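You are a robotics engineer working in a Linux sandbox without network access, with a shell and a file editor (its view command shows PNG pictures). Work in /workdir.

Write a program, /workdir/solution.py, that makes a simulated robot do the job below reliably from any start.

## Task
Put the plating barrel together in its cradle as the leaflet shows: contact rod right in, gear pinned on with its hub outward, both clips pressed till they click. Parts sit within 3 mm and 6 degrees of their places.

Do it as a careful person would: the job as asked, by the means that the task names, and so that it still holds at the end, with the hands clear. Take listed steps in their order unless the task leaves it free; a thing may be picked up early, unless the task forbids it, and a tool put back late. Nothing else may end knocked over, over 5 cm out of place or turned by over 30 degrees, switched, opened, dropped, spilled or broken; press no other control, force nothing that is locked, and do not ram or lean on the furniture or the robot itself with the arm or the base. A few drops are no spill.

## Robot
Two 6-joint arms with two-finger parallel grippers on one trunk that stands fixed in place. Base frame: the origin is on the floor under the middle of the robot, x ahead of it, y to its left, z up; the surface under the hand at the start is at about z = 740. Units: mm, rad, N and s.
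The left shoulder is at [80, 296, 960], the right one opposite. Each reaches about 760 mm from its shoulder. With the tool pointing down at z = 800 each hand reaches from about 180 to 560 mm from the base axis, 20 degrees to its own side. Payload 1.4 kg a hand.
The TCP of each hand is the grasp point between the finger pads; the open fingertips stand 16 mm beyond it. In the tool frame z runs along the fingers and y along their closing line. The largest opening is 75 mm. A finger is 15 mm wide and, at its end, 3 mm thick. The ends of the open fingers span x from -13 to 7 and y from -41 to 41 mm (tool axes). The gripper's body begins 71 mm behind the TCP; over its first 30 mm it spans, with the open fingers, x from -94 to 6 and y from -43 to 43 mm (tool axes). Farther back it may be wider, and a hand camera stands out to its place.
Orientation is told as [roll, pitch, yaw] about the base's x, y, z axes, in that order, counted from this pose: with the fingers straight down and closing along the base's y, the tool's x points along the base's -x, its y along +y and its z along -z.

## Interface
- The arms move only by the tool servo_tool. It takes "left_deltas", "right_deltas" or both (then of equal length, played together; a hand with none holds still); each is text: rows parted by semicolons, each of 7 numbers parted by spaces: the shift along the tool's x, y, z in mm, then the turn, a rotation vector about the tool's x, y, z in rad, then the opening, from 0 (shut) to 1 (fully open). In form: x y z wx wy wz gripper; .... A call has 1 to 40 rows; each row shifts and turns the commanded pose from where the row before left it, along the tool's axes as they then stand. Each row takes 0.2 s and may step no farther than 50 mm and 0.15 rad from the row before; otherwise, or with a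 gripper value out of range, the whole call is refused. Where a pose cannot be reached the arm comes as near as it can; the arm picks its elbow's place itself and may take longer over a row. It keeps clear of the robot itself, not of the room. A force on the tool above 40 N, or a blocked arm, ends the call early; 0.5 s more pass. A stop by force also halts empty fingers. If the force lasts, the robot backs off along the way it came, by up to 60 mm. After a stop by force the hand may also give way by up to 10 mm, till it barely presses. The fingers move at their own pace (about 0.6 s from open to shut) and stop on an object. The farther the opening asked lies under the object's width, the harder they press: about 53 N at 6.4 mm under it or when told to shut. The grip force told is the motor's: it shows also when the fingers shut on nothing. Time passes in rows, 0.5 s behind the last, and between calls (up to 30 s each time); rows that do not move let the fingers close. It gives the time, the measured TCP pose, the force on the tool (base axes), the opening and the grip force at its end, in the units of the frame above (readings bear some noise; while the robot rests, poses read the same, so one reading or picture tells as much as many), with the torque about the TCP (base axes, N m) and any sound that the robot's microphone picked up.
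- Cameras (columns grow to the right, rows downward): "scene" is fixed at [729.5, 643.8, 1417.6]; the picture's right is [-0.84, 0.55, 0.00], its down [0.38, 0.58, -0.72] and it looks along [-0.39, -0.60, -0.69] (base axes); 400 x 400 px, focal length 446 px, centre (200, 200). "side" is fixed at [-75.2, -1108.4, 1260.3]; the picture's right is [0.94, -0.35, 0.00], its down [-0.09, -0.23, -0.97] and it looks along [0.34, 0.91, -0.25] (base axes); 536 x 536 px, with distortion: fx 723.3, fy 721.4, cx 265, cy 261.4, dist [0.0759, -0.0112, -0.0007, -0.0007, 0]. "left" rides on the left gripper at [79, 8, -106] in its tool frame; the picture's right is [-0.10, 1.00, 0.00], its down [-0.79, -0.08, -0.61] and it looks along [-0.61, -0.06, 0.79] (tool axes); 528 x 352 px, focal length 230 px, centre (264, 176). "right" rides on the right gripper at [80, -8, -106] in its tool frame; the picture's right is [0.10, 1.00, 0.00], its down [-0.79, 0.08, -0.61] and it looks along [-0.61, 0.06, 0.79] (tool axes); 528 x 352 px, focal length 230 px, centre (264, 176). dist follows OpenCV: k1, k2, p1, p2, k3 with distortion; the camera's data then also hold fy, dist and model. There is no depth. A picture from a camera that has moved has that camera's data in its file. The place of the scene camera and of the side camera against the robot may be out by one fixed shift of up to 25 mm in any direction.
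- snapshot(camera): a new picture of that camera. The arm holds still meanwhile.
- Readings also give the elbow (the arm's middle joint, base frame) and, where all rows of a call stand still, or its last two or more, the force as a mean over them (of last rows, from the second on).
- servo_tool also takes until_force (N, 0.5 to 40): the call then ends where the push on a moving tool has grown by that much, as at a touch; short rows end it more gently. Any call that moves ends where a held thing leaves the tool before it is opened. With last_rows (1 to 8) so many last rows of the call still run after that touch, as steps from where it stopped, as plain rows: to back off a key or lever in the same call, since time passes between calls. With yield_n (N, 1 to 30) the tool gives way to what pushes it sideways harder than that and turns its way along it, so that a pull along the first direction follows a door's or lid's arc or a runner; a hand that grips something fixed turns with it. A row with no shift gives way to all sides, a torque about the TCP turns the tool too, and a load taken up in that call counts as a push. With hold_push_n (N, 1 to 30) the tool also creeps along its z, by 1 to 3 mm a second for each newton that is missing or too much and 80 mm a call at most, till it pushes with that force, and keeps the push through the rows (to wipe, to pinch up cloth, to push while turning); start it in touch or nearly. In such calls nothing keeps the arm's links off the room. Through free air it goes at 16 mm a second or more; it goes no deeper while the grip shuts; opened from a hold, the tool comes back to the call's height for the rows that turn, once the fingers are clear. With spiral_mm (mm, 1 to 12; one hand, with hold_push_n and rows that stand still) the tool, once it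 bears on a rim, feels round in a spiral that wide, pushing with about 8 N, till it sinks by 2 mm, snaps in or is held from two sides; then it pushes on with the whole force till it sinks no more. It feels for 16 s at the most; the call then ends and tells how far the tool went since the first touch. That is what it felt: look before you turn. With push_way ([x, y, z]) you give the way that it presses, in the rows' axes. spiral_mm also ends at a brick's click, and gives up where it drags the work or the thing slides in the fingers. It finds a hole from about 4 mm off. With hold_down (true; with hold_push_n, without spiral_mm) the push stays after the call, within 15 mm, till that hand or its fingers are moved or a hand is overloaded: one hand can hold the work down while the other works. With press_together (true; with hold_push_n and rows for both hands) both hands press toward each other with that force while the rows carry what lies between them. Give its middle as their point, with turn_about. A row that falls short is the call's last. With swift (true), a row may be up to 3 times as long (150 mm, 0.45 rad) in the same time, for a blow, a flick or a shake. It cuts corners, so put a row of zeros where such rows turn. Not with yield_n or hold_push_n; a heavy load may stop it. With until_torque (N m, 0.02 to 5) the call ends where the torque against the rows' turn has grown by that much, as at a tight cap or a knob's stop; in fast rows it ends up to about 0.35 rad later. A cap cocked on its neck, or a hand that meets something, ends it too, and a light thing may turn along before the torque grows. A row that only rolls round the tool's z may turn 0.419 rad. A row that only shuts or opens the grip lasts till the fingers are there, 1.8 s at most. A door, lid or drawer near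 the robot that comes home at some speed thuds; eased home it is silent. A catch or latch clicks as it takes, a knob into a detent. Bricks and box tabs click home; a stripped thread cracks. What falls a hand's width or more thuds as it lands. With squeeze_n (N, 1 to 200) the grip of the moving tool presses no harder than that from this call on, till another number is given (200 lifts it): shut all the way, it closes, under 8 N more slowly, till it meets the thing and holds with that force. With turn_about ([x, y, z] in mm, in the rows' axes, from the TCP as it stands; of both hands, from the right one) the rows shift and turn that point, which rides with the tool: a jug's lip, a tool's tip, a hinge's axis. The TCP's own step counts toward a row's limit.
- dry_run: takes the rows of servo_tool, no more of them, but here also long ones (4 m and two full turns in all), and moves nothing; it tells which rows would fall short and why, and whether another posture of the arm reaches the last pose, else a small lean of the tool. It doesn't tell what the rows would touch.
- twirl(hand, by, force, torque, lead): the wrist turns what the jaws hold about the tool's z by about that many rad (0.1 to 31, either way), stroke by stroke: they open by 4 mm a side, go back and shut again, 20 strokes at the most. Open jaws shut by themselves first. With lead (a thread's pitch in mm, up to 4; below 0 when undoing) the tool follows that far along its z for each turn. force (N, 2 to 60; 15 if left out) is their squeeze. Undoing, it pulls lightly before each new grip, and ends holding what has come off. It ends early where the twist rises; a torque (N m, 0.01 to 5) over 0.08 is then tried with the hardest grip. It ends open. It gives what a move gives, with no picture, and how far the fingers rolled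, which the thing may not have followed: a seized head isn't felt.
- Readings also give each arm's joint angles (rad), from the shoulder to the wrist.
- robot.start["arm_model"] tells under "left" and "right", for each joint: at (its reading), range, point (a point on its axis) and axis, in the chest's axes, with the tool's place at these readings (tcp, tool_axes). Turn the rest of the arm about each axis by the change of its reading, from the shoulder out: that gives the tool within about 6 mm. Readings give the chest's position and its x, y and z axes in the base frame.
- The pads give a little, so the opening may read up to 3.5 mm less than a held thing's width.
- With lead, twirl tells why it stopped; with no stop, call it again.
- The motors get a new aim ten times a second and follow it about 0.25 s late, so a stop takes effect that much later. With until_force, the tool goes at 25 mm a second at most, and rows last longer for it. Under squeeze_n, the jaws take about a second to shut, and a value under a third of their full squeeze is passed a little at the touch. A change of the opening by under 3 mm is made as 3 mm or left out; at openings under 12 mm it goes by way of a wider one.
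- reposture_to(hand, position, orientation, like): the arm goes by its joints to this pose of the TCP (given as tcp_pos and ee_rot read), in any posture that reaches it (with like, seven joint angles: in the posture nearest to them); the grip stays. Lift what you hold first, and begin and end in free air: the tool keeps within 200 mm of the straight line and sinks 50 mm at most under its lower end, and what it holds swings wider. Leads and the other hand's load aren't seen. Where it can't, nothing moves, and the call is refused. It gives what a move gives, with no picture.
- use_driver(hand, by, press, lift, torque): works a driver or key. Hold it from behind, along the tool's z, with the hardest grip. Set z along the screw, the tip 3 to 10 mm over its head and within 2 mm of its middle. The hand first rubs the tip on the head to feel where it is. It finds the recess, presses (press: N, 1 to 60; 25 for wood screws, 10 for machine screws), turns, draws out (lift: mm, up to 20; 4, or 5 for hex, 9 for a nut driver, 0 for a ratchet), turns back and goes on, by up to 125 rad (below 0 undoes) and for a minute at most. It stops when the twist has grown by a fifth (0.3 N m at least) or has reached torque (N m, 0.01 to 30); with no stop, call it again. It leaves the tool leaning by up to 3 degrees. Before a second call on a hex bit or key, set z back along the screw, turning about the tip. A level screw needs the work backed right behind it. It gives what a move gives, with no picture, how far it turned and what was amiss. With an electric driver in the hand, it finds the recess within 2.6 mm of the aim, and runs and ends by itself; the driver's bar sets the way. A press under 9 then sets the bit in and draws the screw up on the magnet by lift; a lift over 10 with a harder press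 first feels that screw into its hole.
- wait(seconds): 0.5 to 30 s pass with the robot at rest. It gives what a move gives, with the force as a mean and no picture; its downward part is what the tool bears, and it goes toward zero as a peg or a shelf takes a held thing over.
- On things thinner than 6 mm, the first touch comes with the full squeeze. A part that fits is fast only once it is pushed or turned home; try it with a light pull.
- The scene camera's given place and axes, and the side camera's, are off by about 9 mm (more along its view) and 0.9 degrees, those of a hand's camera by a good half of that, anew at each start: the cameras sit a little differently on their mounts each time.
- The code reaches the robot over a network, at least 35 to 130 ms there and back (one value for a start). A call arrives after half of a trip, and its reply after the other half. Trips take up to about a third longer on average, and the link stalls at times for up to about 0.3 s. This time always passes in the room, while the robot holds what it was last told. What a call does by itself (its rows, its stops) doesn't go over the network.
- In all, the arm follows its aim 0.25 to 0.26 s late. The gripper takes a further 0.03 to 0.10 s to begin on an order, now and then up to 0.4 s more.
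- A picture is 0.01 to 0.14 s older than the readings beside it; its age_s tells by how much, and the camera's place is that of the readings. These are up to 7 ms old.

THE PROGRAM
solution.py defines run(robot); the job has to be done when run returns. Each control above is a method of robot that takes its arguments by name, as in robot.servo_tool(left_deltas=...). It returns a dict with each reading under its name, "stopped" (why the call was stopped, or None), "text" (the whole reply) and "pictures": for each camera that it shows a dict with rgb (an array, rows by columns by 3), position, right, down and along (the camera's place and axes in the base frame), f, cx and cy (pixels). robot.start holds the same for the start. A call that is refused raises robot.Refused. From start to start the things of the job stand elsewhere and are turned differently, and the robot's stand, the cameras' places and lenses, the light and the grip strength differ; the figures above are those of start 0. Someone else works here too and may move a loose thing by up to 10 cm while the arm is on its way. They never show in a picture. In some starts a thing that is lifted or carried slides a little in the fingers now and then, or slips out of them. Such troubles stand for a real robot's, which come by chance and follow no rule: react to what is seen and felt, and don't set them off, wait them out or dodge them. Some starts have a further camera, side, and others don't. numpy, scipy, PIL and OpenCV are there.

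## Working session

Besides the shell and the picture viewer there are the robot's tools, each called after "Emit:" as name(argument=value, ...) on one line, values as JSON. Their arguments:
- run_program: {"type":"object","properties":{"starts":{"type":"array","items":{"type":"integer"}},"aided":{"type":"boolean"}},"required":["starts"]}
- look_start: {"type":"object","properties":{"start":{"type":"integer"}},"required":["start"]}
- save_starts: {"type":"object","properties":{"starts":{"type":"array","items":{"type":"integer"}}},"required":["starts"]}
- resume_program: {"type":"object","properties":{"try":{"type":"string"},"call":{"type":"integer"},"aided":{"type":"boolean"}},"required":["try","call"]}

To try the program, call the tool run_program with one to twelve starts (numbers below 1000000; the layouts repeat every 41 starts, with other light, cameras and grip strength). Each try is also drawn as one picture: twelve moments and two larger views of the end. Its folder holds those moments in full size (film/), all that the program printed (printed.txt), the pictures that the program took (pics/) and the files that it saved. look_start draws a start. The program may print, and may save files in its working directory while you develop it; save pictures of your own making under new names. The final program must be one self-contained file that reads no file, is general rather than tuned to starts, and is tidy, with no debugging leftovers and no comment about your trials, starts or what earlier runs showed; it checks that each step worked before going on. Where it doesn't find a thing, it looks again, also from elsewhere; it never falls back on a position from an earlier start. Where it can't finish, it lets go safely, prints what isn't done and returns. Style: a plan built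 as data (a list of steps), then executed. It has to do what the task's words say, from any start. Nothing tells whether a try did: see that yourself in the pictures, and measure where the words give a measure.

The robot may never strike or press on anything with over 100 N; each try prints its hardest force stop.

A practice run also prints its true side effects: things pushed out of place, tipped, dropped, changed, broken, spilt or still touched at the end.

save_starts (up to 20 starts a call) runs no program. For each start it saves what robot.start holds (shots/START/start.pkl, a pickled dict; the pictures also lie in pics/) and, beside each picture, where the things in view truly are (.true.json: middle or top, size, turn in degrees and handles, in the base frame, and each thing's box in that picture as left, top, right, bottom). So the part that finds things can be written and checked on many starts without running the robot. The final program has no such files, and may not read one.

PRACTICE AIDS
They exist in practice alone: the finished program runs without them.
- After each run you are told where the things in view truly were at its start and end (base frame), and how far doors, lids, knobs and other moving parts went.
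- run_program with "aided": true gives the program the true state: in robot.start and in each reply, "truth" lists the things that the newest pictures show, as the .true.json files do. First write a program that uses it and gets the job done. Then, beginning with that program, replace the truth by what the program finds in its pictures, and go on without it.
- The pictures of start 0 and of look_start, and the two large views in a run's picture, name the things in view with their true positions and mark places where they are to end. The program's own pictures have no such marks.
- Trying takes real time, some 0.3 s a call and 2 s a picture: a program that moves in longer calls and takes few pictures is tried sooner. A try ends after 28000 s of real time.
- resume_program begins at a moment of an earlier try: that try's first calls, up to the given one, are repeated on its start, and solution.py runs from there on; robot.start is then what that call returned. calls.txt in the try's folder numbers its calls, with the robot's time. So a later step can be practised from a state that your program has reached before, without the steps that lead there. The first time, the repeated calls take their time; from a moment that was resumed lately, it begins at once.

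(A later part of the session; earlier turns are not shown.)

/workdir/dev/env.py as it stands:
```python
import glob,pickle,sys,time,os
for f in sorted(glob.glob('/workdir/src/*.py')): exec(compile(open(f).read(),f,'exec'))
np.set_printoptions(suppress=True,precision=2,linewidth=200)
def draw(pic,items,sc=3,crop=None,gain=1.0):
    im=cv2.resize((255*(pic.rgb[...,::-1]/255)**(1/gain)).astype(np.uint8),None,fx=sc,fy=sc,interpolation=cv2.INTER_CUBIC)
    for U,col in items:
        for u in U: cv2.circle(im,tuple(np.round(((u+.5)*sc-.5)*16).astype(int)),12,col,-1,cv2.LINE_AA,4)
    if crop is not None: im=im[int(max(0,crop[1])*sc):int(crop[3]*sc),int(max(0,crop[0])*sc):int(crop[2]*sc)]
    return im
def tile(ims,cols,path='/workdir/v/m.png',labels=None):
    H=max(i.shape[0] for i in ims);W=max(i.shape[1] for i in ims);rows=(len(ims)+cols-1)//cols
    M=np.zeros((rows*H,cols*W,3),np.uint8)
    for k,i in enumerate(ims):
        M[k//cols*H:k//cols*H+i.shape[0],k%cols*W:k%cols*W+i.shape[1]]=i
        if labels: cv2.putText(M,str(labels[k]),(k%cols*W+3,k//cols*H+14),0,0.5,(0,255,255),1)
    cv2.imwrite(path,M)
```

```bash
cd /workdir; cat src/b_vision.py; cat dev/x4.py dev/x6.py dev/mk.sh dev/sm.sh
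```

```text
# ---------------------------------------------------------------- shapes, and fitting them to pictures

class Shape:
    """A thing as convex solids, with points along the edges that a camera can see."""

    def __init__(self, step):
        self.step = step
        self.points, self.tangents, self.weights = np.zeros((0, 3)), np.zeros((0, 3)), np.zeros(0)
        self.hulls, self.solids, self.rounds, self.bounds = [], [], [], np.zeros((0, 4))

    def add(self, points, tangents, weight):
        self.points = np.vstack([self.points, points])
        self.tangents = np.vstack([self.tangents, unit(tangents)])
        self.weights = np.r_[self.weights, np.full(len(points), weight)]

    def path(self, points, weight=1.0, shut=False):
        points = np.array(points, float)
        for a, b in zip(points, np.roll(points, -1, 0) if shut else points[1:]):
            length = np.linalg.norm(b - a)
            n = max(1, round((length - 2) / self.step))
            along = 0.5 + ((np.arange(n) + 0.5) / n - 0.5) * max(0, 1 - 2 / length)
            self.add(a + np.outer(along, b - a), np.tile(b - a, (n, 1)), weight)

    def ring(self, centre, axis, radius, weight=1.0):
        points = circle(np.array(centre, float), axis, radius, max(8, round(6.3 * radius / self.step)))
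        self.add(points, np.cross(axis, points - centre), weight)

    def solid(self, points):
        points = np.array(points, float)
        self.hulls.append(points)
        self.solids.append(faces(points))
        self.bounds = np.vstack([self.bounds, bound(points)])

    def prism(self, near, far, weight=1.0):
        self.solid(np.vstack([near, far]))
        if weight:
            self.path(near, weight, True)
            self.path(far, weight, True)
            for edge in zip(near, far):
                self.path(edge, weight)

    def box(self, x, y, z, weight=1.0):
        base = [(x[0], y[0]), (x[1], y[0]), (x[1], y[1]), (x[0], y[1])]
        self.prism([(*p, z[0]) for p in base], [(*p, z[1]) for p in base], weight)

    def soft_box(self, x, y, z, radius, weight=1.0):
        """A box with rounded edges, of which only the outline is trusted."""
        inner = corners(*[(low + radius, high - radius) for low, high in (x, y, z)])
        self.solid((inner[:, None] + radius * unit(corners(*[(-1, 0, 1)] * 3))).reshape(-1, 3))
        self.rounds += [(a, b, (radius, radius), weight * 25 / np.linalg.norm(a - b))
                        for a, b in itertools.combinations(inner, 2) if (a != b).sum() == 1]

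    def round(self, a, b, radii, rims=(1, 1), weight=1.0):
        a, b = np.array(a, float), np.array(b, float)
        self.solid(np.vstack([circle(a, b - a, radii[0], 16), circle(b, b - a, radii[1], 16)]))
        for centre, radius, rim in zip((a, b), radii, rims):
            if rim:
                self.ring(centre, b - a, radius, rim)
        if weight:
            self.rounds.append((a, b, radii, weight))

    def edges(self, eye):
        """The sharp edges, and the outlines of the round solids as seen from there."""
        points, tangents, weights = [self.points], [self.tangents], [self.weights]
        for a, b, (ra, rb), weight in self.rounds:
            axis = unit(b - a)
            toward = eye - a - axis * ((eye - a) @ axis)
            lean = min(0.99, (ra + rb) / 2 / (np.linalg.norm(toward) + 1e-9))
            n = max(2, round(np.linalg.norm(b - a) / self.step))
            for sign in (1, -1):
                out = lean * unit(toward) + sign * np.sqrt(1 - lean ** 2) * np.cross(axis, unit(toward))
                side = b + rb * out - a - ra * out
                points.append(a + ra * out + np.outer((np.arange(n) + 0.5) / n, side))
                tangents.append(np.tile(unit(side), (n, 1)))
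                weights.append(np.full(n, weight))
        return np.vstack(points), np.vstack(tangents), np.concatenate(weights)

    def hides(self, eye, points, grow=-0.15):
        hidden = np.zeros(len(points), bool)
        if not (len(points) and self.solids):
            return hidden
        target = bound(points)
        line, middles = target[:3] - eye, self.bounds[:, :3] - eye
        along = np.clip(middles @ line / (line @ line), 0, 1)
        near = np.linalg.norm(middles - np.outer(along, line), axis=1) < self.bounds[:, 3] + target[3] + 2 * abs(grow)
        for planes in itertools.compress(self.solids, near):
            slope = (points - eye) @ planes[:, :3].T
            at = (grow - planes[:, :3] @ eye - planes[:, 3]) / np.where(np.abs(slope) < 1e-9, 1e-9, slope)
            hidden |= np.where(slope < 0, at, 0).max(1) < np.where(slope >= 0, at, 1).min(1).clip(max=1)
        return hidden


class Lens:
    """What a hand camera would see. A view takes a shape into the camera's frame."""

    def __init__(self, data):
        self.focal = data["f"]
        self.centre = np.array([data["cx"], data["cy"]]) - 0.5
        self.size = np.array(data["rgb"].shape[1::-1])

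    def project(self, points):
        return points[..., :2] / np.maximum(points[..., 2:], 1) * self.focal + self.centre

    def rays(self, pixels):
        return np.c_[(pixels - self.centre) / self.focal, np.ones(len(pixels))]

    def open_to(self, points, covers):
        """Which points lie in the picture, clear of the covers: (shape, view, growth) each."""
        pixels = self.project(points)
        seen = (points[:, 2] > 15) & (pixels > 2).all(1) & (pixels < self.size - 3).all(1)
        for shape, view, grow in covers:
            back = inv(view)
            seen[seen] = ~shape.hides(back[:3, 3], put(back, points[seen]), grow)
        return seen

    def outline(self, shape, view, covers=()):
        """The edge points in sight, with their pixels, their normals in the picture and their weights."""
        points, tangents, weights = shape.edges(inv(view)[:3, 3])
        seen = self.open_to(put(view, points), [(shape, view, -0.15), *covers])
        points, pixels = points[seen], self.project(put(view, points[seen]))
        run = self.project(put(view, points + tangents[seen])) - pixels
        spacing = np.minimum(1, np.linalg.norm(run, axis=1) * shape.step / 3)
        return points, pixels, unit(run[:, ::-1] * [-1, 1]), weights[seen] * spacing

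    def slopes(self, view, points, normals):
        """How far edge points move along their normals as the shape shifts and turns in its own frame."""
        at = put(view, points)
        push = (self.focal / at[:, 2:] * np.c_[normals, -(normals * at[:, :2]).sum(1) / at[:, 2]]) @ view[:3, :3]
        return np.c_[push, np.cross(points, push)]


TINTS = {"red": lambda warm, sun: (warm > 0.3) & (warm > 1.6 * sun + 0.45),
         "yellow": lambda warm, sun: (sun > 0.3) & (sun > 1.3 * warm + 0.15),
         "green": lambda warm, sun: (warm < -0.18) & (sun > -0.07),
         "blue": lambda warm, sun: (warm < -0.1) & (sun < -0.1) & (warm + sun < -0.33),
         "grey": lambda warm, sun: (warm < 0.08) & (sun < 0.02),
         "cream": lambda warm, sun: (np.abs(warm) < 0.075) & (np.abs(sun - 0.02) < 0.09) & (sun > warm - 0.065)}


class Picture(Lens):
    """A picture and the maps made from it, of which only the latest are kept."""

    GAMMA = 2.4

    def __init__(self, data):
        super().__init__(data)
        self.rgb = data["rgb"]

    def smoothed(self, blur):
        return cv2.GaussianBlur(self.rgb.astype(np.float32), (0, 0), blur)

    @property
    @lru_cache(10)
    def linear(self):
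        return cv2.GaussianBlur((self.rgb.astype(np.float32) / 255 + 0.05) ** self.GAMMA, (0, 0), 0.6)

    @property
    @lru_cache(2)
    def chroma(self):
        red, green, blue = np.log(self.smoothed(0.7) + 8).transpose(2, 0, 1)
        return np.dstack([red - green, green - blue])

    @lru_cache(8)
    def tinted(self, tint, cast):
        """Where the picture has this tint; cast is the chroma that this camera gives the drum's cream."""
        return TINTS[tint](*(self.chroma - cast).transpose(2, 0, 1))

    def at(self, image, pixels):
        column, row = np.moveaxis(np.clip(np.round(pixels).astype(int), 0, self.size - 1), -1, 0)
        return image[row, column]

    @lru_cache(4)
    def edge_maps(self, spread):
        """For eight directions: how much of such an edge lies near each pixel."""
        smooth = self.smoothed(0.85)
        gain = 0.25 / np.sqrt(20 + smooth.mean(2, keepdims=True))
        gx, gy = cv2.Sobel(smooth, -1, 1, 0) * gain, cv2.Sobel(smooth, -1, 0, 1) * gain
        xx, xy, yy = (gx * gx).sum(2), (gx * gy).sum(2), (gy * gy).sum(2)
        disc = cv2.getStructuringElement(cv2.MORPH_ELLIPSE, (2 * int(spread) + 1,) * 2)
        maps = []
        for angle in np.arange(8) * np.pi / 8:
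            c, s = float(np.cos(angle)), float(np.sin(angle))
            power = c * c * xx + 2 * c * s * xy + s * s * yy
            edge = (power / (xx + yy + 1e-6)) ** 6 * power / (power + 3)
            maps.append((255 * cv2.GaussianBlur(cv2.dilate(edge, disc), (0, 0), 0.6 * spread)).round().astype(np.uint8))
        return np.array(maps)

    def agreement(self, pixels, normals, weights, spread):
        """How well each of many placings of an outline lies on the picture's edges."""
        direction = np.round(np.arctan2(normals[:, 1], normals[:, 0]) * 8 / np.pi).astype(int) % 8
        at = np.round(pixels).astype(int)
        inside = ((at >= 0) & (at < self.size)).all(-1)
        found = self.edge_maps(spread)[direction, at[..., 1] * inside, at[..., 0] * inside]
        return np.where(inside, found, 25).astype(np.float32) @ weights / (255 * weights.sum())

    def crossings(self, pixels, normals, reach):
        """The steps in colour along each normal: where they lie and how clear they are."""
        along = np.arange(-reach - 1, reach + 1.01, 0.5)
        lines = pixels[:, None] + along[:, None] * normals[:, None]
        beside = (normals[:, ::-1] * [1, -1])[:, None]
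        light = sum(cv2.remap(self.linear, (lines + k * beside).astype(np.float32), None, cv2.INTER_LINEAR,
                              borderMode=cv2.BORDER_REPLICATE) for k in (-1, 0, 1)) / 3
        step = np.linalg.norm(light[:, 2:] - light[:, :-2], axis=2)
        a, b, c = step[:, :-2], step[:, 1:-1], step[:, 2:]
        peak = (b > a) & (b >= c)
        shown = 255 * light ** (1 / self.GAMMA)
        height = peak * 0.6 * np.linalg.norm(shown[:, 4:] - shown[:, :-4], axis=2) / np.sqrt(8 + shown[:, 2:-2].mean(2))
        clear = height ** 2 / (height ** 2 + 1) * np.minimum(1, height / (0.5 * height.max(1, keepdims=True) + 1e-9))
        return along[2:-2] + 0.25 * peak * (a - c) / np.minimum(a - 2 * b + c, -1e-9), clear

    def search(self, shape, view, moves, covers=(), spread=1.5, keep=3):
        """The views that suit best among those made by these moves in the camera's frame."""
        points, _, normals, weights = self.outline(shape, view, covers)
        if len(points) < 6:
            return []
        few = slice(None, None, 1 + len(points) // 160)
        points = put(view, points[few]).astype(np.float32)
        marks = np.concatenate([self.agreement(self.project(put(some, points)), normals[few], weights[few], spread)
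                                for some in np.array_split(moves, 1 + len(moves) // 2000)])
        middles = self.project(put(moves, points.mean(0)[None])[:, 0])
        found = []
        for _ in range(keep):
            best = marks.argmax()
            found.append(moves[best] @ view)
            marks[np.abs(middles - middles[best]).max(1) < 2 * spread] = -1
        return found


class Fit:
    """A shape's view, fitted to the edges in a picture (or in a list of pictures that share it)."""

    SWELL = 0.3    # by so many pixels blur may swell a shape, which then seems nearer than it is

    def __init__(self, shape, pictures, covers, guess, expected, prior, blurs):
        self.pose, self.information, self.quality, self.amount = guess, np.zeros((6, 6)), 0.0, 0.0
        pictures = pictures if isinstance(pictures, list) else [pictures]
        for blur in blurs:
            points, pixels, normals, weights = pictures[0].outline(shape, self.pose, covers)
            if len(points) < 6:
                self.quality = 0.0
                return
            found = [picture.crossings(pixels, normals, max(2.5, np.ceil(2 * blur))) for picture in pictures]
            places, clear = map(np.concatenate, zip(*found))
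            slopes = np.tile(pictures[0].slopes(self.pose, points, normals), (len(pictures), 1))
            weights = np.tile(weights, len(pictures))
            off, move, rows = untwist(inv(expected) @ self.pose), np.zeros(6), np.arange(len(weights))
            ray = np.r_[unit(points.mean(0) - inv(self.pose)[:3, 3]), 0, 0, 0]
            haze = np.outer(ray, ray) * self.SWELL ** 2 * weights.sum() / (weights @ (slopes @ ray) ** 2 + 1e-9)
            for _ in range(3):
                match = clear / (1 + ((places - (slopes @ move)[:, None]) / blur) ** 2) ** 2
                best = match.argmax(1)
                trust = weights * match[rows, best] / (0.25 + blur ** 2 / 2)
                pulls = slopes.T * trust
                pulls = np.linalg.solve(np.eye(6) + pulls @ slopes @ haze, pulls)
                self.information = pulls @ slopes
                move = np.linalg.solve(self.information + prior, pulls @ places[rows, best] - prior @ off)
            self.pose = self.pose @ twist(move)
            self.amount = weights.sum()
            self.quality = weights @ match[rows, best] / self.amount
# development only: traces
_run=run;_T0=_tm.process_time();_KN={BAFFLE:'baffle plate',ROD:'contact rod',GEAR:'drive gear',PIN:'lock pin',DOOR:'barrel door',CLIP:'door clip'}
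_F=[];_Fi=Fit.__init__
def _fi(s,shape,pictures,covers,*a):
    _Fi(s,shape,pictures,covers,*a);s.shape,s.covers,s.picture=shape,covers,pictures;_F.append(s);_F[:]=[f for f in _F[-60:] if f.picture is pictures]
    if shape is not DRUM and len(getattr(pictures,'fits',range(99)))<20: pictures.fits.append(s)
Fit.__init__=_fi
def _log(s,*a):
    with open('trace.txt','a') as f: print('%3d %4.0fs'%(len(s.robot.log),s.robot.t),*a,file=f)
def _over(s,sight,tag,pick):
    L=[f for f in _F if f.picture is sight.picture and pick(f)]
    if L:
        f=L[-1];s.robot.note(tag=tag,pic=sight.n,px=sight.picture.outline(f.shape,f.pose,f.covers)[1].astype(np.float32),q=f.quality,view=f.pose);return f
def _v(x,n=1): return '['+' '.join('%.*f'%(n,a) for a in x)+']'
def _d(A,B): x=untwist(inv(A)@B);return _v(x[:3])+_v(x[3:]/DEG)
_As=Assembler
class Assembler(_As):
    def snap(s,arm):
        g=super().snap(arm);g.n=len(s.robot.log)-1;s.last=g;g.fits=g.picture.fits=[];getattr(s,'watched',[]).append(g);del getattr(s,'watched',[])[:-4]
        s.robot.note(tag='snap',pic=g.n,hand=arm.hand,posture=g.posture,width=g.width,errors=arm.errors,mount=arm.mount,cast=arm.cast,drum=s.drum,held=arm.held if arm.thing else None,
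            things=[(KINDS.index(t.kind),t.pose,t.trust,t.state) for t in s.things],fixtures={k:v[1] for k,v in s.fixtures.items()});return g
    def err(s,t):
        T=s.robot.truth
        if t.pose is None or _KN[t.kind] not in T or 'barrel drum' not in T: return ''
        if not hasattr(s,'off'): s.off=s.drum[:3,3]-(np.array(T['barrel drum'][0]['centre'])+[0,13,-6])
        return min((t.middle-s.off-np.r_[x['centre'],750][:3] for x in T[_KN[t.kind]]),key=np.linalg.norm).round(1)
    def find_leaflet(s): super().find_leaflet();s.qs=_v([g.drum.quality if g.drum else 0 for g in s.sights[2:]],2)
    def survey(s):
        super().survey();_log(s,'survey cpu %.0f'%(_tm.process_time()-_T0),'drum',_v(s.drum[:3,3]),'leaflet',s.fixtures['leaflet'][0] is LEAFLET,_v((inv(s.drum)@s.fixtures['leaflet'][1])[:2,3],0),'q',s.qs,'cast',[_v(a.cast,2) for a in s.arms.values()])
        for t in s.things: _log(s,'  ',t.kind.name,'%.2f'%t.trust,'' if t.pose is None else _v(put(inv(s.drum),t.middle),0),s.err(t))
    def locate(s,kind):
        t=super().locate(kind);_log(s,'locate',kind.name,'%.2f'%t.trust,_v(put(inv(s.drum),t.middle),0),s.err(t));_over(s,t.sight,'locate',lambda f:np.allclose(t.sight.camera@f.pose,t.pose));return t
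    def choose(s,t,step):
        c,d=super().choose(t,step);k=t.kind;T=t.pose@k.grips[c.grip]
        _log(s,'choose',c.arm.hand,'direct' if d else 'detour','merit %.1f width %.0f lean %.0f spot'%(c.merit,k.widths[c.grip],np.degrees(np.arcsin(-T[2,0]))),'cpu %.0f'%(_tm.process_time()-_T0));s.cur=t;s.was=t.pose;return c,d
    def lower(s,arm,tool,hs):
        point=s.PADS
        if not arm.thing:
            f=_over(s,s.last,'pregrasp',lambda f:np.allclose(s.last.camera@f.pose,s.cur.pose));_log(s,' pregrasp q %.2f'%(f.quality if f else 0),_d(s.was,s.cur.pose),s.err(s.cur))
        h=super().lower(arm,tool,hs);_log(s,' lower %.1f'%h,'miss',_v(s.miss(arm,tool,point)),'F',_v(arm.force,0));return h
    def grip(s,arm,o,**k): super().grip(arm,o,**k);_log(s,' grip %.0f -> %.1f'%(o,arm.width))
    def see_held(s,g):
        a=g.arm;H=a.held;r=super().see_held(g);f=_over(s,g,'held',lambda f:np.allclose(a.mount@f.pose,a.held));k=a.thing.kind;m=f.quality if f else 0
        _log(s,' held %.2f'%m,'tip',_v(put(a.held,k.tip)-put(H,k.tip)),'turn',_v(untwist(a.held@inv(H))[3:]/DEG),'w %.1f'%a.width,'' if r else 'DOUBT');return r
    def by_ribs(s,g,step,drum,held):
        D=super().by_ribs(g,step,drum,held);s.ribs='ribs %.1f'%(inv(drum)@D)[1,3];return D
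    def see_drum(s,g,step):
        s.ribs='';D,K=super().see_drum(g,step);L=[f for f in _F if f.picture is g.picture and f.shape is DRUM];f=max(L,key=lambda f:f.quality*min(1,f.amount/100)**.5);_over(s,g,'drum',lambda x:x is f)
        p=put(step.seat,step.kind.tip)-step.entry*step.way
        _log(s,' drum %.2f/%.0f'%(f.quality,f.amount),s.ribs,'mouth',_v(put(D,p)-put(s.drum,p)),_v(untwist(inv(s.drum)@D)[3:]/DEG));s.D=D;return D,K
    def true(s,c):
        T={};k=c.step.kind
        for t in s.robot.log[s.last.n][2].get('truth') or []: T.setdefault(t['name'],[]).append(t)
        if _KN[k] not in T or 'barrel drum' not in T or not c.arm.thing: return ''
        est=put(inv(c.drum)@c.arm.tool()@c.arm.held,k.middle);o=np.array(T['barrel drum'][0]['centre'])+[0,13,-6]
        return 'ERR '+_v(min((est-(np.r_[t['centre'],0][:3]-o) for t in T[_KN[k]]),key=np.linalg.norm))
    def measure(s,c):
        r=super().measure(c);_log(s,' measured',bool(r),s.true(c));return r
    def move(s,c,depth,tries=0,*a):
        n=len(s.robot.log);super().move(c,depth,tries,*a);m=s.miss(c.arm,c.tool(depth),c.point)
        t='%.0f:%.1f%s%s'%(depth,c.reached,_v(np.delete(-m,np.abs(c.way).argmax())),'F%.0f'%c.push)+('*' if s.robot.log[-1][2].get('heard') else '')
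        if hasattr(s,'rows'): s.rows.append(t)
        else: _log(s,'  move',t,'x%d'%(len(s.robot.log)-n),'aside',_v(np.zeros(3)+c.aside),'trim',_v(c.arm.trim[:3]))
    def bear(s,c,f):
        super().bear(c,f);m=s.miss(c.arm,c.tool(0),c.point);s.rows.append('f%.0f:%.1f%s%s'%(f,c.reached,_v(np.delete(-m,np.abs(c.way).argmax())),_v(c.arm.force,0))+('*' if s.robot.log[-1][2].get('heard') else ''))
    def _rows(s,name,f,*a):
        old=s.__dict__.get('rows');s.rows=[];r=None
        try: r=f(*a);return r
        finally:
            rows=s.rows;del s.rows
            if old is not None: s.rows=old
            _log(s,' '+name,(r<=0) if name=='advance' and r is not None else r,' '.join(rows if len(rows)<14 else rows[:8]+['..']+rows[-4:]))
    def advance(s,*a): return s._rows('advance',super().advance,*a)
    def rub(s,c):
        n=len(s.robot.log);b=c.reached;r=super().rub(c);_log(s,' rub',r,'x%d'%(len(s.robot.log)-n),'%.1f -> %.1f'%(b,c.reached),'F%.0f'%c.push,_v(-s.miss(c.arm,c.tool(c.told),c.point)[:2]));return r
    def push_home(s,*a): return s._rows('push',super().push_home,*a)
    def in_line(s,c):
        r=super().in_line(c);_log(s,' in line',r,_v(put(inv(s.D)@c.arm.tool()@c.arm.held,c.step.kind.heel[0])));return r
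    def rake(s,t):
        _log(s,'rake');s.cur=t;s.was=t.pose;super().rake(t);_log(s,'raked',_v(put(inv(s.drum),t.middle),0),[(_v(a.posture,2),_v(a.force,0)) for a in s.arms.values()])
    def put_away(s,a): _log(s,'put away');super().put_away(a)
    def inspect(s,step,t):
        d=super().inspect(step,t);g=s.last;back=inv(g.camera)@s.D;L=[f for f in _F if f.picture is g.picture and f.shape is step.kind.shape]
        if L:
            f=max(L,key=lambda f:f.quality*min(1,.4+g.paint(step.kind,f.pose,f.covers)[0]));_over(s,g,'inspect',lambda x:x is f);P=inv(back)@f.pose
            tr=[(np.round(np.array(x['centre'])+getattr(s,'off',0)-s.drum[:3,3],1).tolist(),x['yaw'],x.get('tilt')) for x in s.robot.truth.get(_KN[step.kind],[]) if len(x['centre'])==3]
            _log(s,'inspect',d is not None,'q %.2f'%f.quality,_v(P[:3,3]-step.seat[:3,3]),_v(untwist(P@inv(step.seat))[3:]/DEG),tr)
        return d
    def watch(s,c):
        a=c.arm;H=a.held;s.watched=[];P=inv(c.drum)@a.tool()@H;super().watch(c);k=c.step.kind;q=[];Q=inv(c.drum)@a.tool()@a.held
        for g in s.watched:
            L=[f for f in g.fits if f.shape is k.shape];f=max(L,key=lambda f:f.quality*min(1,f.amount/100)**.5);q.append('%.2f/%.0f'%(f.quality,f.amount)+_v(unit(g.camera[:3,3]-put(a.tool()@H,k.tip))))
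            s.robot.note(tag='watch',pic=g.n,px=g.picture.outline(f.shape,f.pose,f.covers)[1].astype(np.float32),q=f.quality,view=f.pose)
        _log(s,' watch',*q,'tip',_v(put(Q,k.tip)-put(P,k.tip)),'turn',_v(untwist(Q@inv(P))[3:]/DEG),s.true(c))
    def press(s,*a): _log(s,'press');super().press(*a)
    def recover(s):
        if 'where it was' in repr(__import__('sys').exc_info()[1]): _log(s,[('%.2f/%.0f'%(f.quality,f.amount),_d(s.was,s.last.camera@f.pose)) for f in s.last.fits[:5]])
        _log(s,'TROUBLE',repr(__import__('sys').exc_info()[1]));super().recover()
    def carry_out(s,step):
        k=PLAN.index(step)
        if k>=STOP: raise Trouble('stop')
        if step in s.done: return
        _log(s,'STEP',k,step.name)
        with open('state%d.pkl'%k,'wb') as f: _P(f).dump(({a:b for a,b in s.__dict__.items() if a not in('robot','last','watched','rows')},s.robot.truth))
        super().carry_out(step)
_ID=[*KINDS,*PLAN,DRUM,JIG,LEAFLET,BAFFLE.holder,ROD.holder]
class _P(_pk.Pickler):
    def persistent_id(s,o):
        if isinstance(o,Sight): return 'none'
        if type(o) is Arm: return ('arm',o.hand,{k:v for k,v in o.__dict__.items()})
        if type(o) is Thing: return ('thing',id(o),dict(o.__dict__))
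        for i,x in enumerate(_ID):
            if o is x: return i
        if type(o) is Shape: return ('shape',dict(o.__dict__))
class _U(_pk.Unpickler):
    seen={}
    def persistent_load(s,p):
        if p=='none': return None
        if isinstance(p,int): return _ID[p]
        if p[0]=='shape': o=Shape(1);o.__dict__.update(p[1]);return o
        if p[:2] not in s.seen:
            o=s.seen[p[:2]]=Arm(p[1],s.start) if p[0]=='arm' else Thing(None);o.__dict__.update(p[2])
        return s.seen[p[:2]]
def _resume(s):
    u=_U(open(RESUME,'rb'));u.start=s.robot._first;d,s.robot.truth=u.load();s.__dict__.update(d);s.sights=[]
    for a in s.arms.values(): a.read(s.robot.start);a.cast=tuple(a.cast)
STOP=99;RESUME=None
def run(robot):
    R=Rec(robot)
    if RESUME:
        R._first=_pk.load(open(RESUME.rsplit('/',1)[0]+'/log.pkl','rb'))['start'];R.start={**R._first,**{k:v for k,v in robot.start.items() if k!='pictures'}};Assembler.survey=_resume
    try: _run(R)
    finally: R.save();print('t %.0f cpu %.0f MB %d'%(R.t,_tm.process_time()-_T0,__import__('resource').getrusage(0).ru_maxrss//1024))
# development only: opens the fingers once on the way with each part, to try the recovery
_A6=Assembler
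class Assembler(_A6):
    def take_up(s,thing,choice):
        super().take_up(thing,choice)
        if s.todrop>0: s.todrop-=1;s.dropping=True
    def send(s,arm,poses):
        if getattr(s,'dropping',False) and arm.thing:
            s.dropping=False;g=np.random.default_rng(int(abs(s.drum[0,3])*1000)+len(s.robot.log))
            k=int(g.uniform(0.05,0.72)*len(poses));some=poses[max(0,k-36):k+3]
            if k>36: super().send(arm,poses[:k-36])
            o=np.zeros(len(some));o[-3:]=min(1,(arm.width+12)/75)
            rows=np.c_[untwist(inv(np.concatenate([[arm.told],some[:-1]]))@some),o]
            r=s.robot.servo_tool(**{arm.hand+'_deltas':';'.join(' '.join('%.6f'%v for v in row) for row in rows)});arm.read(r);arm.told=some[-1]
            P=arm.tool()@arm.held;_log(s,'DROP',arm.thing.kind.name,'at',_v(put(inv(s.drum)@P,arm.thing.kind.middle),0),'up',_v(P[2,:3]),r.get('heard'))
            s.robot.wait(seconds=1);super().send(arm,np.array([arm.told]*5));arm.forget_command();raise Trouble('still held')
        super().send(arm,poses)
    def locate(s,kind):
        try: t=super().locate(kind)
        finally: _log(s,'  truth',[(x['centre'],x.get('yaw'),x.get('tilt')) for x in s.robot.truth.get(_KN[kind],[])])
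        _log(s,'  up',_v(t.pose[2,:3]));return t
    def carry_out(s,step):
        k=PLAN.index(step);s.todrop=int(k in DROPS)
        if k in SKIP: return
        try: super().carry_out(step)
        except Trouble as t: print('GAVE UP',t);_log(s,'GAVE UP')
DROPS=range(7);SKIP=()
#!/bin/bash
# usage: mk.sh extra.py  -> dev build of solution.py
cd /workdir; cat src/*.py dev/rec.py "$@" > solution.py; python -m py_compile solution.py
#!/bin/bash
# per-step summary of runs: sm.sh 020
cd /workdir/runs; for d in $1_*; do echo -n "${d#*start}: "; awk '/STEP/{if(s!="")printf "%s| ",o; s=$4; o=substr("brgpdcc",$4+1,1)" "} /advance False/{o=o"a"} /push False/{o=o"P"} / rub /{o=o"r"} / watch /{o=o"w"} /s press/{o=o"p"} /TROUBLE/{o=o"T"} /choose.*detour/{o=o"d"} /s rake$/{o=o"K"} END{printf "%s  %s\n",o,$2}' $d/trace.txt; done
```

```bash
cd /workdir; cat dev/t16.py dev/sub.py dev/rec.py; cat dev/t60.py | head -40
```

```text
exec(open('/workdir/dev/env.py').read())
sys.path.insert(0,'/workdir/dev');from layouts import layout
NAMES={'baffle plate':BAFFLE,'contact rod':ROD,'drive gear':GEAR,'lock pin':PIN,'barrel door':DOOR,'door clip':CLIP}
def truepose(name,t):
    k=NAMES[name];y=t['yaw']*DEG+{BAFFLE:np.pi/2,ROD:-np.pi/2,GEAR:0,PIN:-np.pi/2,DOOR:np.pi/2,CLIP:np.pi/2}[k];r=k.rests[0]
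    return shift(t['centre'][0],t['centre'][1],740)@spin(2,y)@shift(-put(r,k.middle)*[1,1,0])@r
class Rb: pass
def world(n,cls):
    r=Rb();r.start=pickle.load(open(f'/workdir/shots/{n}/start.pkl','rb'));P=cls(r);D,th=layout(n);P.drum=shift(*D,808);P.fixtures.update(drum=(DRUM,P.drum),jig=(JIG,P.drum));del P.fixtures['unknown']
    P.fixtures['leaflet']=(LEAFLET,shift(D[0]+max([140]+[t['centre'][0]-D[0]+25 for k in('lock pin','door clip','barrel door') for t in th.get(k,[]) if t['centre'][1]-D[1]>-200]),D[1]+20,740))
    th.setdefault('baffle plate',[dict(centre=D+[-120,130],yaw=-90)]);th.setdefault('contact rod',[dict(centre=D+[100,173.5],yaw=90)])
    for name,k in NAMES.items():
        for thing,t in zip([x for x in P.things if x.kind is k],th.get(name,[])):
            thing.pose=truepose(name,t);thing.trust=.5
            if k.holder: P.fixtures[k.name+' holder']=(k.holder,thing.pose)
    return P
if __name__=='__main__':
  for n in eval(sys.argv[1]):
    P=world(n,Planner);o=f'{n:2d} {P.drum[0,3]:.0f},{P.drum[1,3]:4.0f}';t0=time.time()
    for step,thing in zip(PLAN,P.things):
        for _ in range(3):
            try: c,direct=P.choose(thing,step)
            except Trouble: o+=' |FAIL';break
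            T=thing.pose@step.kind.grips[c.grip];lean=np.degrees(np.arcsin(-T[2,0]))
            o+=f' |{step.kind.name[0]}{step.kind.widths[c.grip]:.0f} {c.arm.hand[0].upper()}{lean:3.0f} {c.merit:3.1f}'+('' if direct else '>')
            if direct: break
            thing.pose=c.goal;thing.detours+=1
        thing.pose=P.drum@step.seat;thing.state='placed'
    print(o,'%.0fs'%(time.time()-t0),flush=True)
def sub(f,a,b):
    s=open('/workdir/'+f).read();assert s.count(a)>=1,(f,a);open('/workdir/'+f,'w').write(s.replace(a,b))
# development only: records every call
import pickle as _pk,time as _tm
np.set_printoptions(suppress=True,precision=2,linewidth=200)
class Rec:
    def __init__(s,robot):
        s._r=robot;s.start=robot.start;s.Refused=robot.Refused;s.log=[];s.notes=[];s.t=0;s.truth={};s._t(robot.start)
    def _t(s,r):
        names={t['name'] for t in r.get('truth') or []}
        for n in names:
            L=[t for t in r['truth'] if t['name']==n]
            if len(L)>=len(s.truth.get(n,[])): s.truth[n]=L
    def __getattr__(s,name):
        def call(**kw):
            r=getattr(s._r,name)(**kw);s.t=r.get('t',s.t);s._t(r)
            k=dict(r)
            if name!='snapshot': k.pop('pictures',None)
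            s.log.append((name,kw,k));return r
        return call
    def note(s,**kw): s.notes.append(dict(n=len(s.log),**kw))
    def save(s): _pk.dump(dict(start=s.start,log=s.log,notes=s.notes),open('log.pkl','wb'))
# replay of all watches
exec(open('/workdir/dev/rp.py').read())
KN={BAFFLE:'baffle plate',ROD:'contact rod',GEAR:'drive gear',PIN:'lock pin',DOOR:'barrel door',CLIP:'door clip'}
def cases(d):
    L=load(d);snaps=[n for n in L['notes'] if n.get('tag')=='snap'];W={n['pic'] for n in L['notes'] if n.get('tag')=='watch'}
    for k,n in enumerate(snaps[:-2]):
        if n['pic'] not in W and snaps[k+1]['pic'] in W and n['held'] is not None:
            ws=[]
            for m in snaps[k+1:]:
                if m['pic'] in W: ws.append(m['pic'])
                else: break
            yield n['pic'],ws
def one(d,i,ws,depth):
    L=load(d);A,g=state(d,i);a=g.arm;kind=a.thing.kind;step=[s for s in PLAN if s.kind is kind][0]
    if kind is CLIP: return
    P=inv(A.drum)@a.tool()@a.held;seats=step.seat@kind.turns;seat=seats[np.argmin(gap(seats,P)[1])]
    c=Course(a,step,seat,kind.tip,A.drum);A.snap=lambda arm:g;A.measure(c);left=list(ws);A.DEPTH=depth;out=[]
    def look(*x):
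        if not left: return None
        j=left.pop(0);o=A.other(a);r=[r for _,_,r in L['log'][:j+1] if 'left_ee_rot' in r][-1];o.read(r);return Sight(o,L['log'][j][2]['pictures'][o.hand])
    A.look_at=look;A.park=lambda arm:None
    global doubt
    old=doubt
    def dbt(*x): out.append(old(*x));return 9
    doubt=dbt
    try: A.watch(c)
    finally: doubt=old
    T={}
    for t in L['log'][ws[-1]][2].get('truth') or []: T.setdefault(t['name'],[]).append(t)
    if KN[kind] not in T or 'barrel drum' not in T: return
    est=put(inv(c.drum)@a.tool()@a.held,kind.middle);o=np.array(T['barrel drum'][0]['centre'])+[0,13,-6]
    return kind.name,min((est-(np.r_[t['centre'],0][:3]-o) for t in T[KN[kind]]),key=np.linalg.norm),out[-1] if out else 0,put(inv(c.drum)@a.tool()@a.held,kind.tip)
if __name__=='__main__':
    for d in sorted(sum([glob.glob('/workdir/runs/%s*'%p) for p in sys.argv[1:]],[])):
        if not os.path.exists(d+'/log.pkl'): continue
        for i,ws in cases(d):
            R=[one(d,i,ws,D) for D in (sure(.01,.01,.01,1e-4,1e-4,1e-4),sure(.1,.1,2.5,.015,.015,.001),sure(.1,.1,6,.03,.03,.001))]
            if R[0]: print(d[-12:],i,R[0][0],*['%s %.2f tip%s |'%(v(r[1]),r[2],v(r[3]-R[0][3])) for r in R],flush=True)
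        _L.clear()
```

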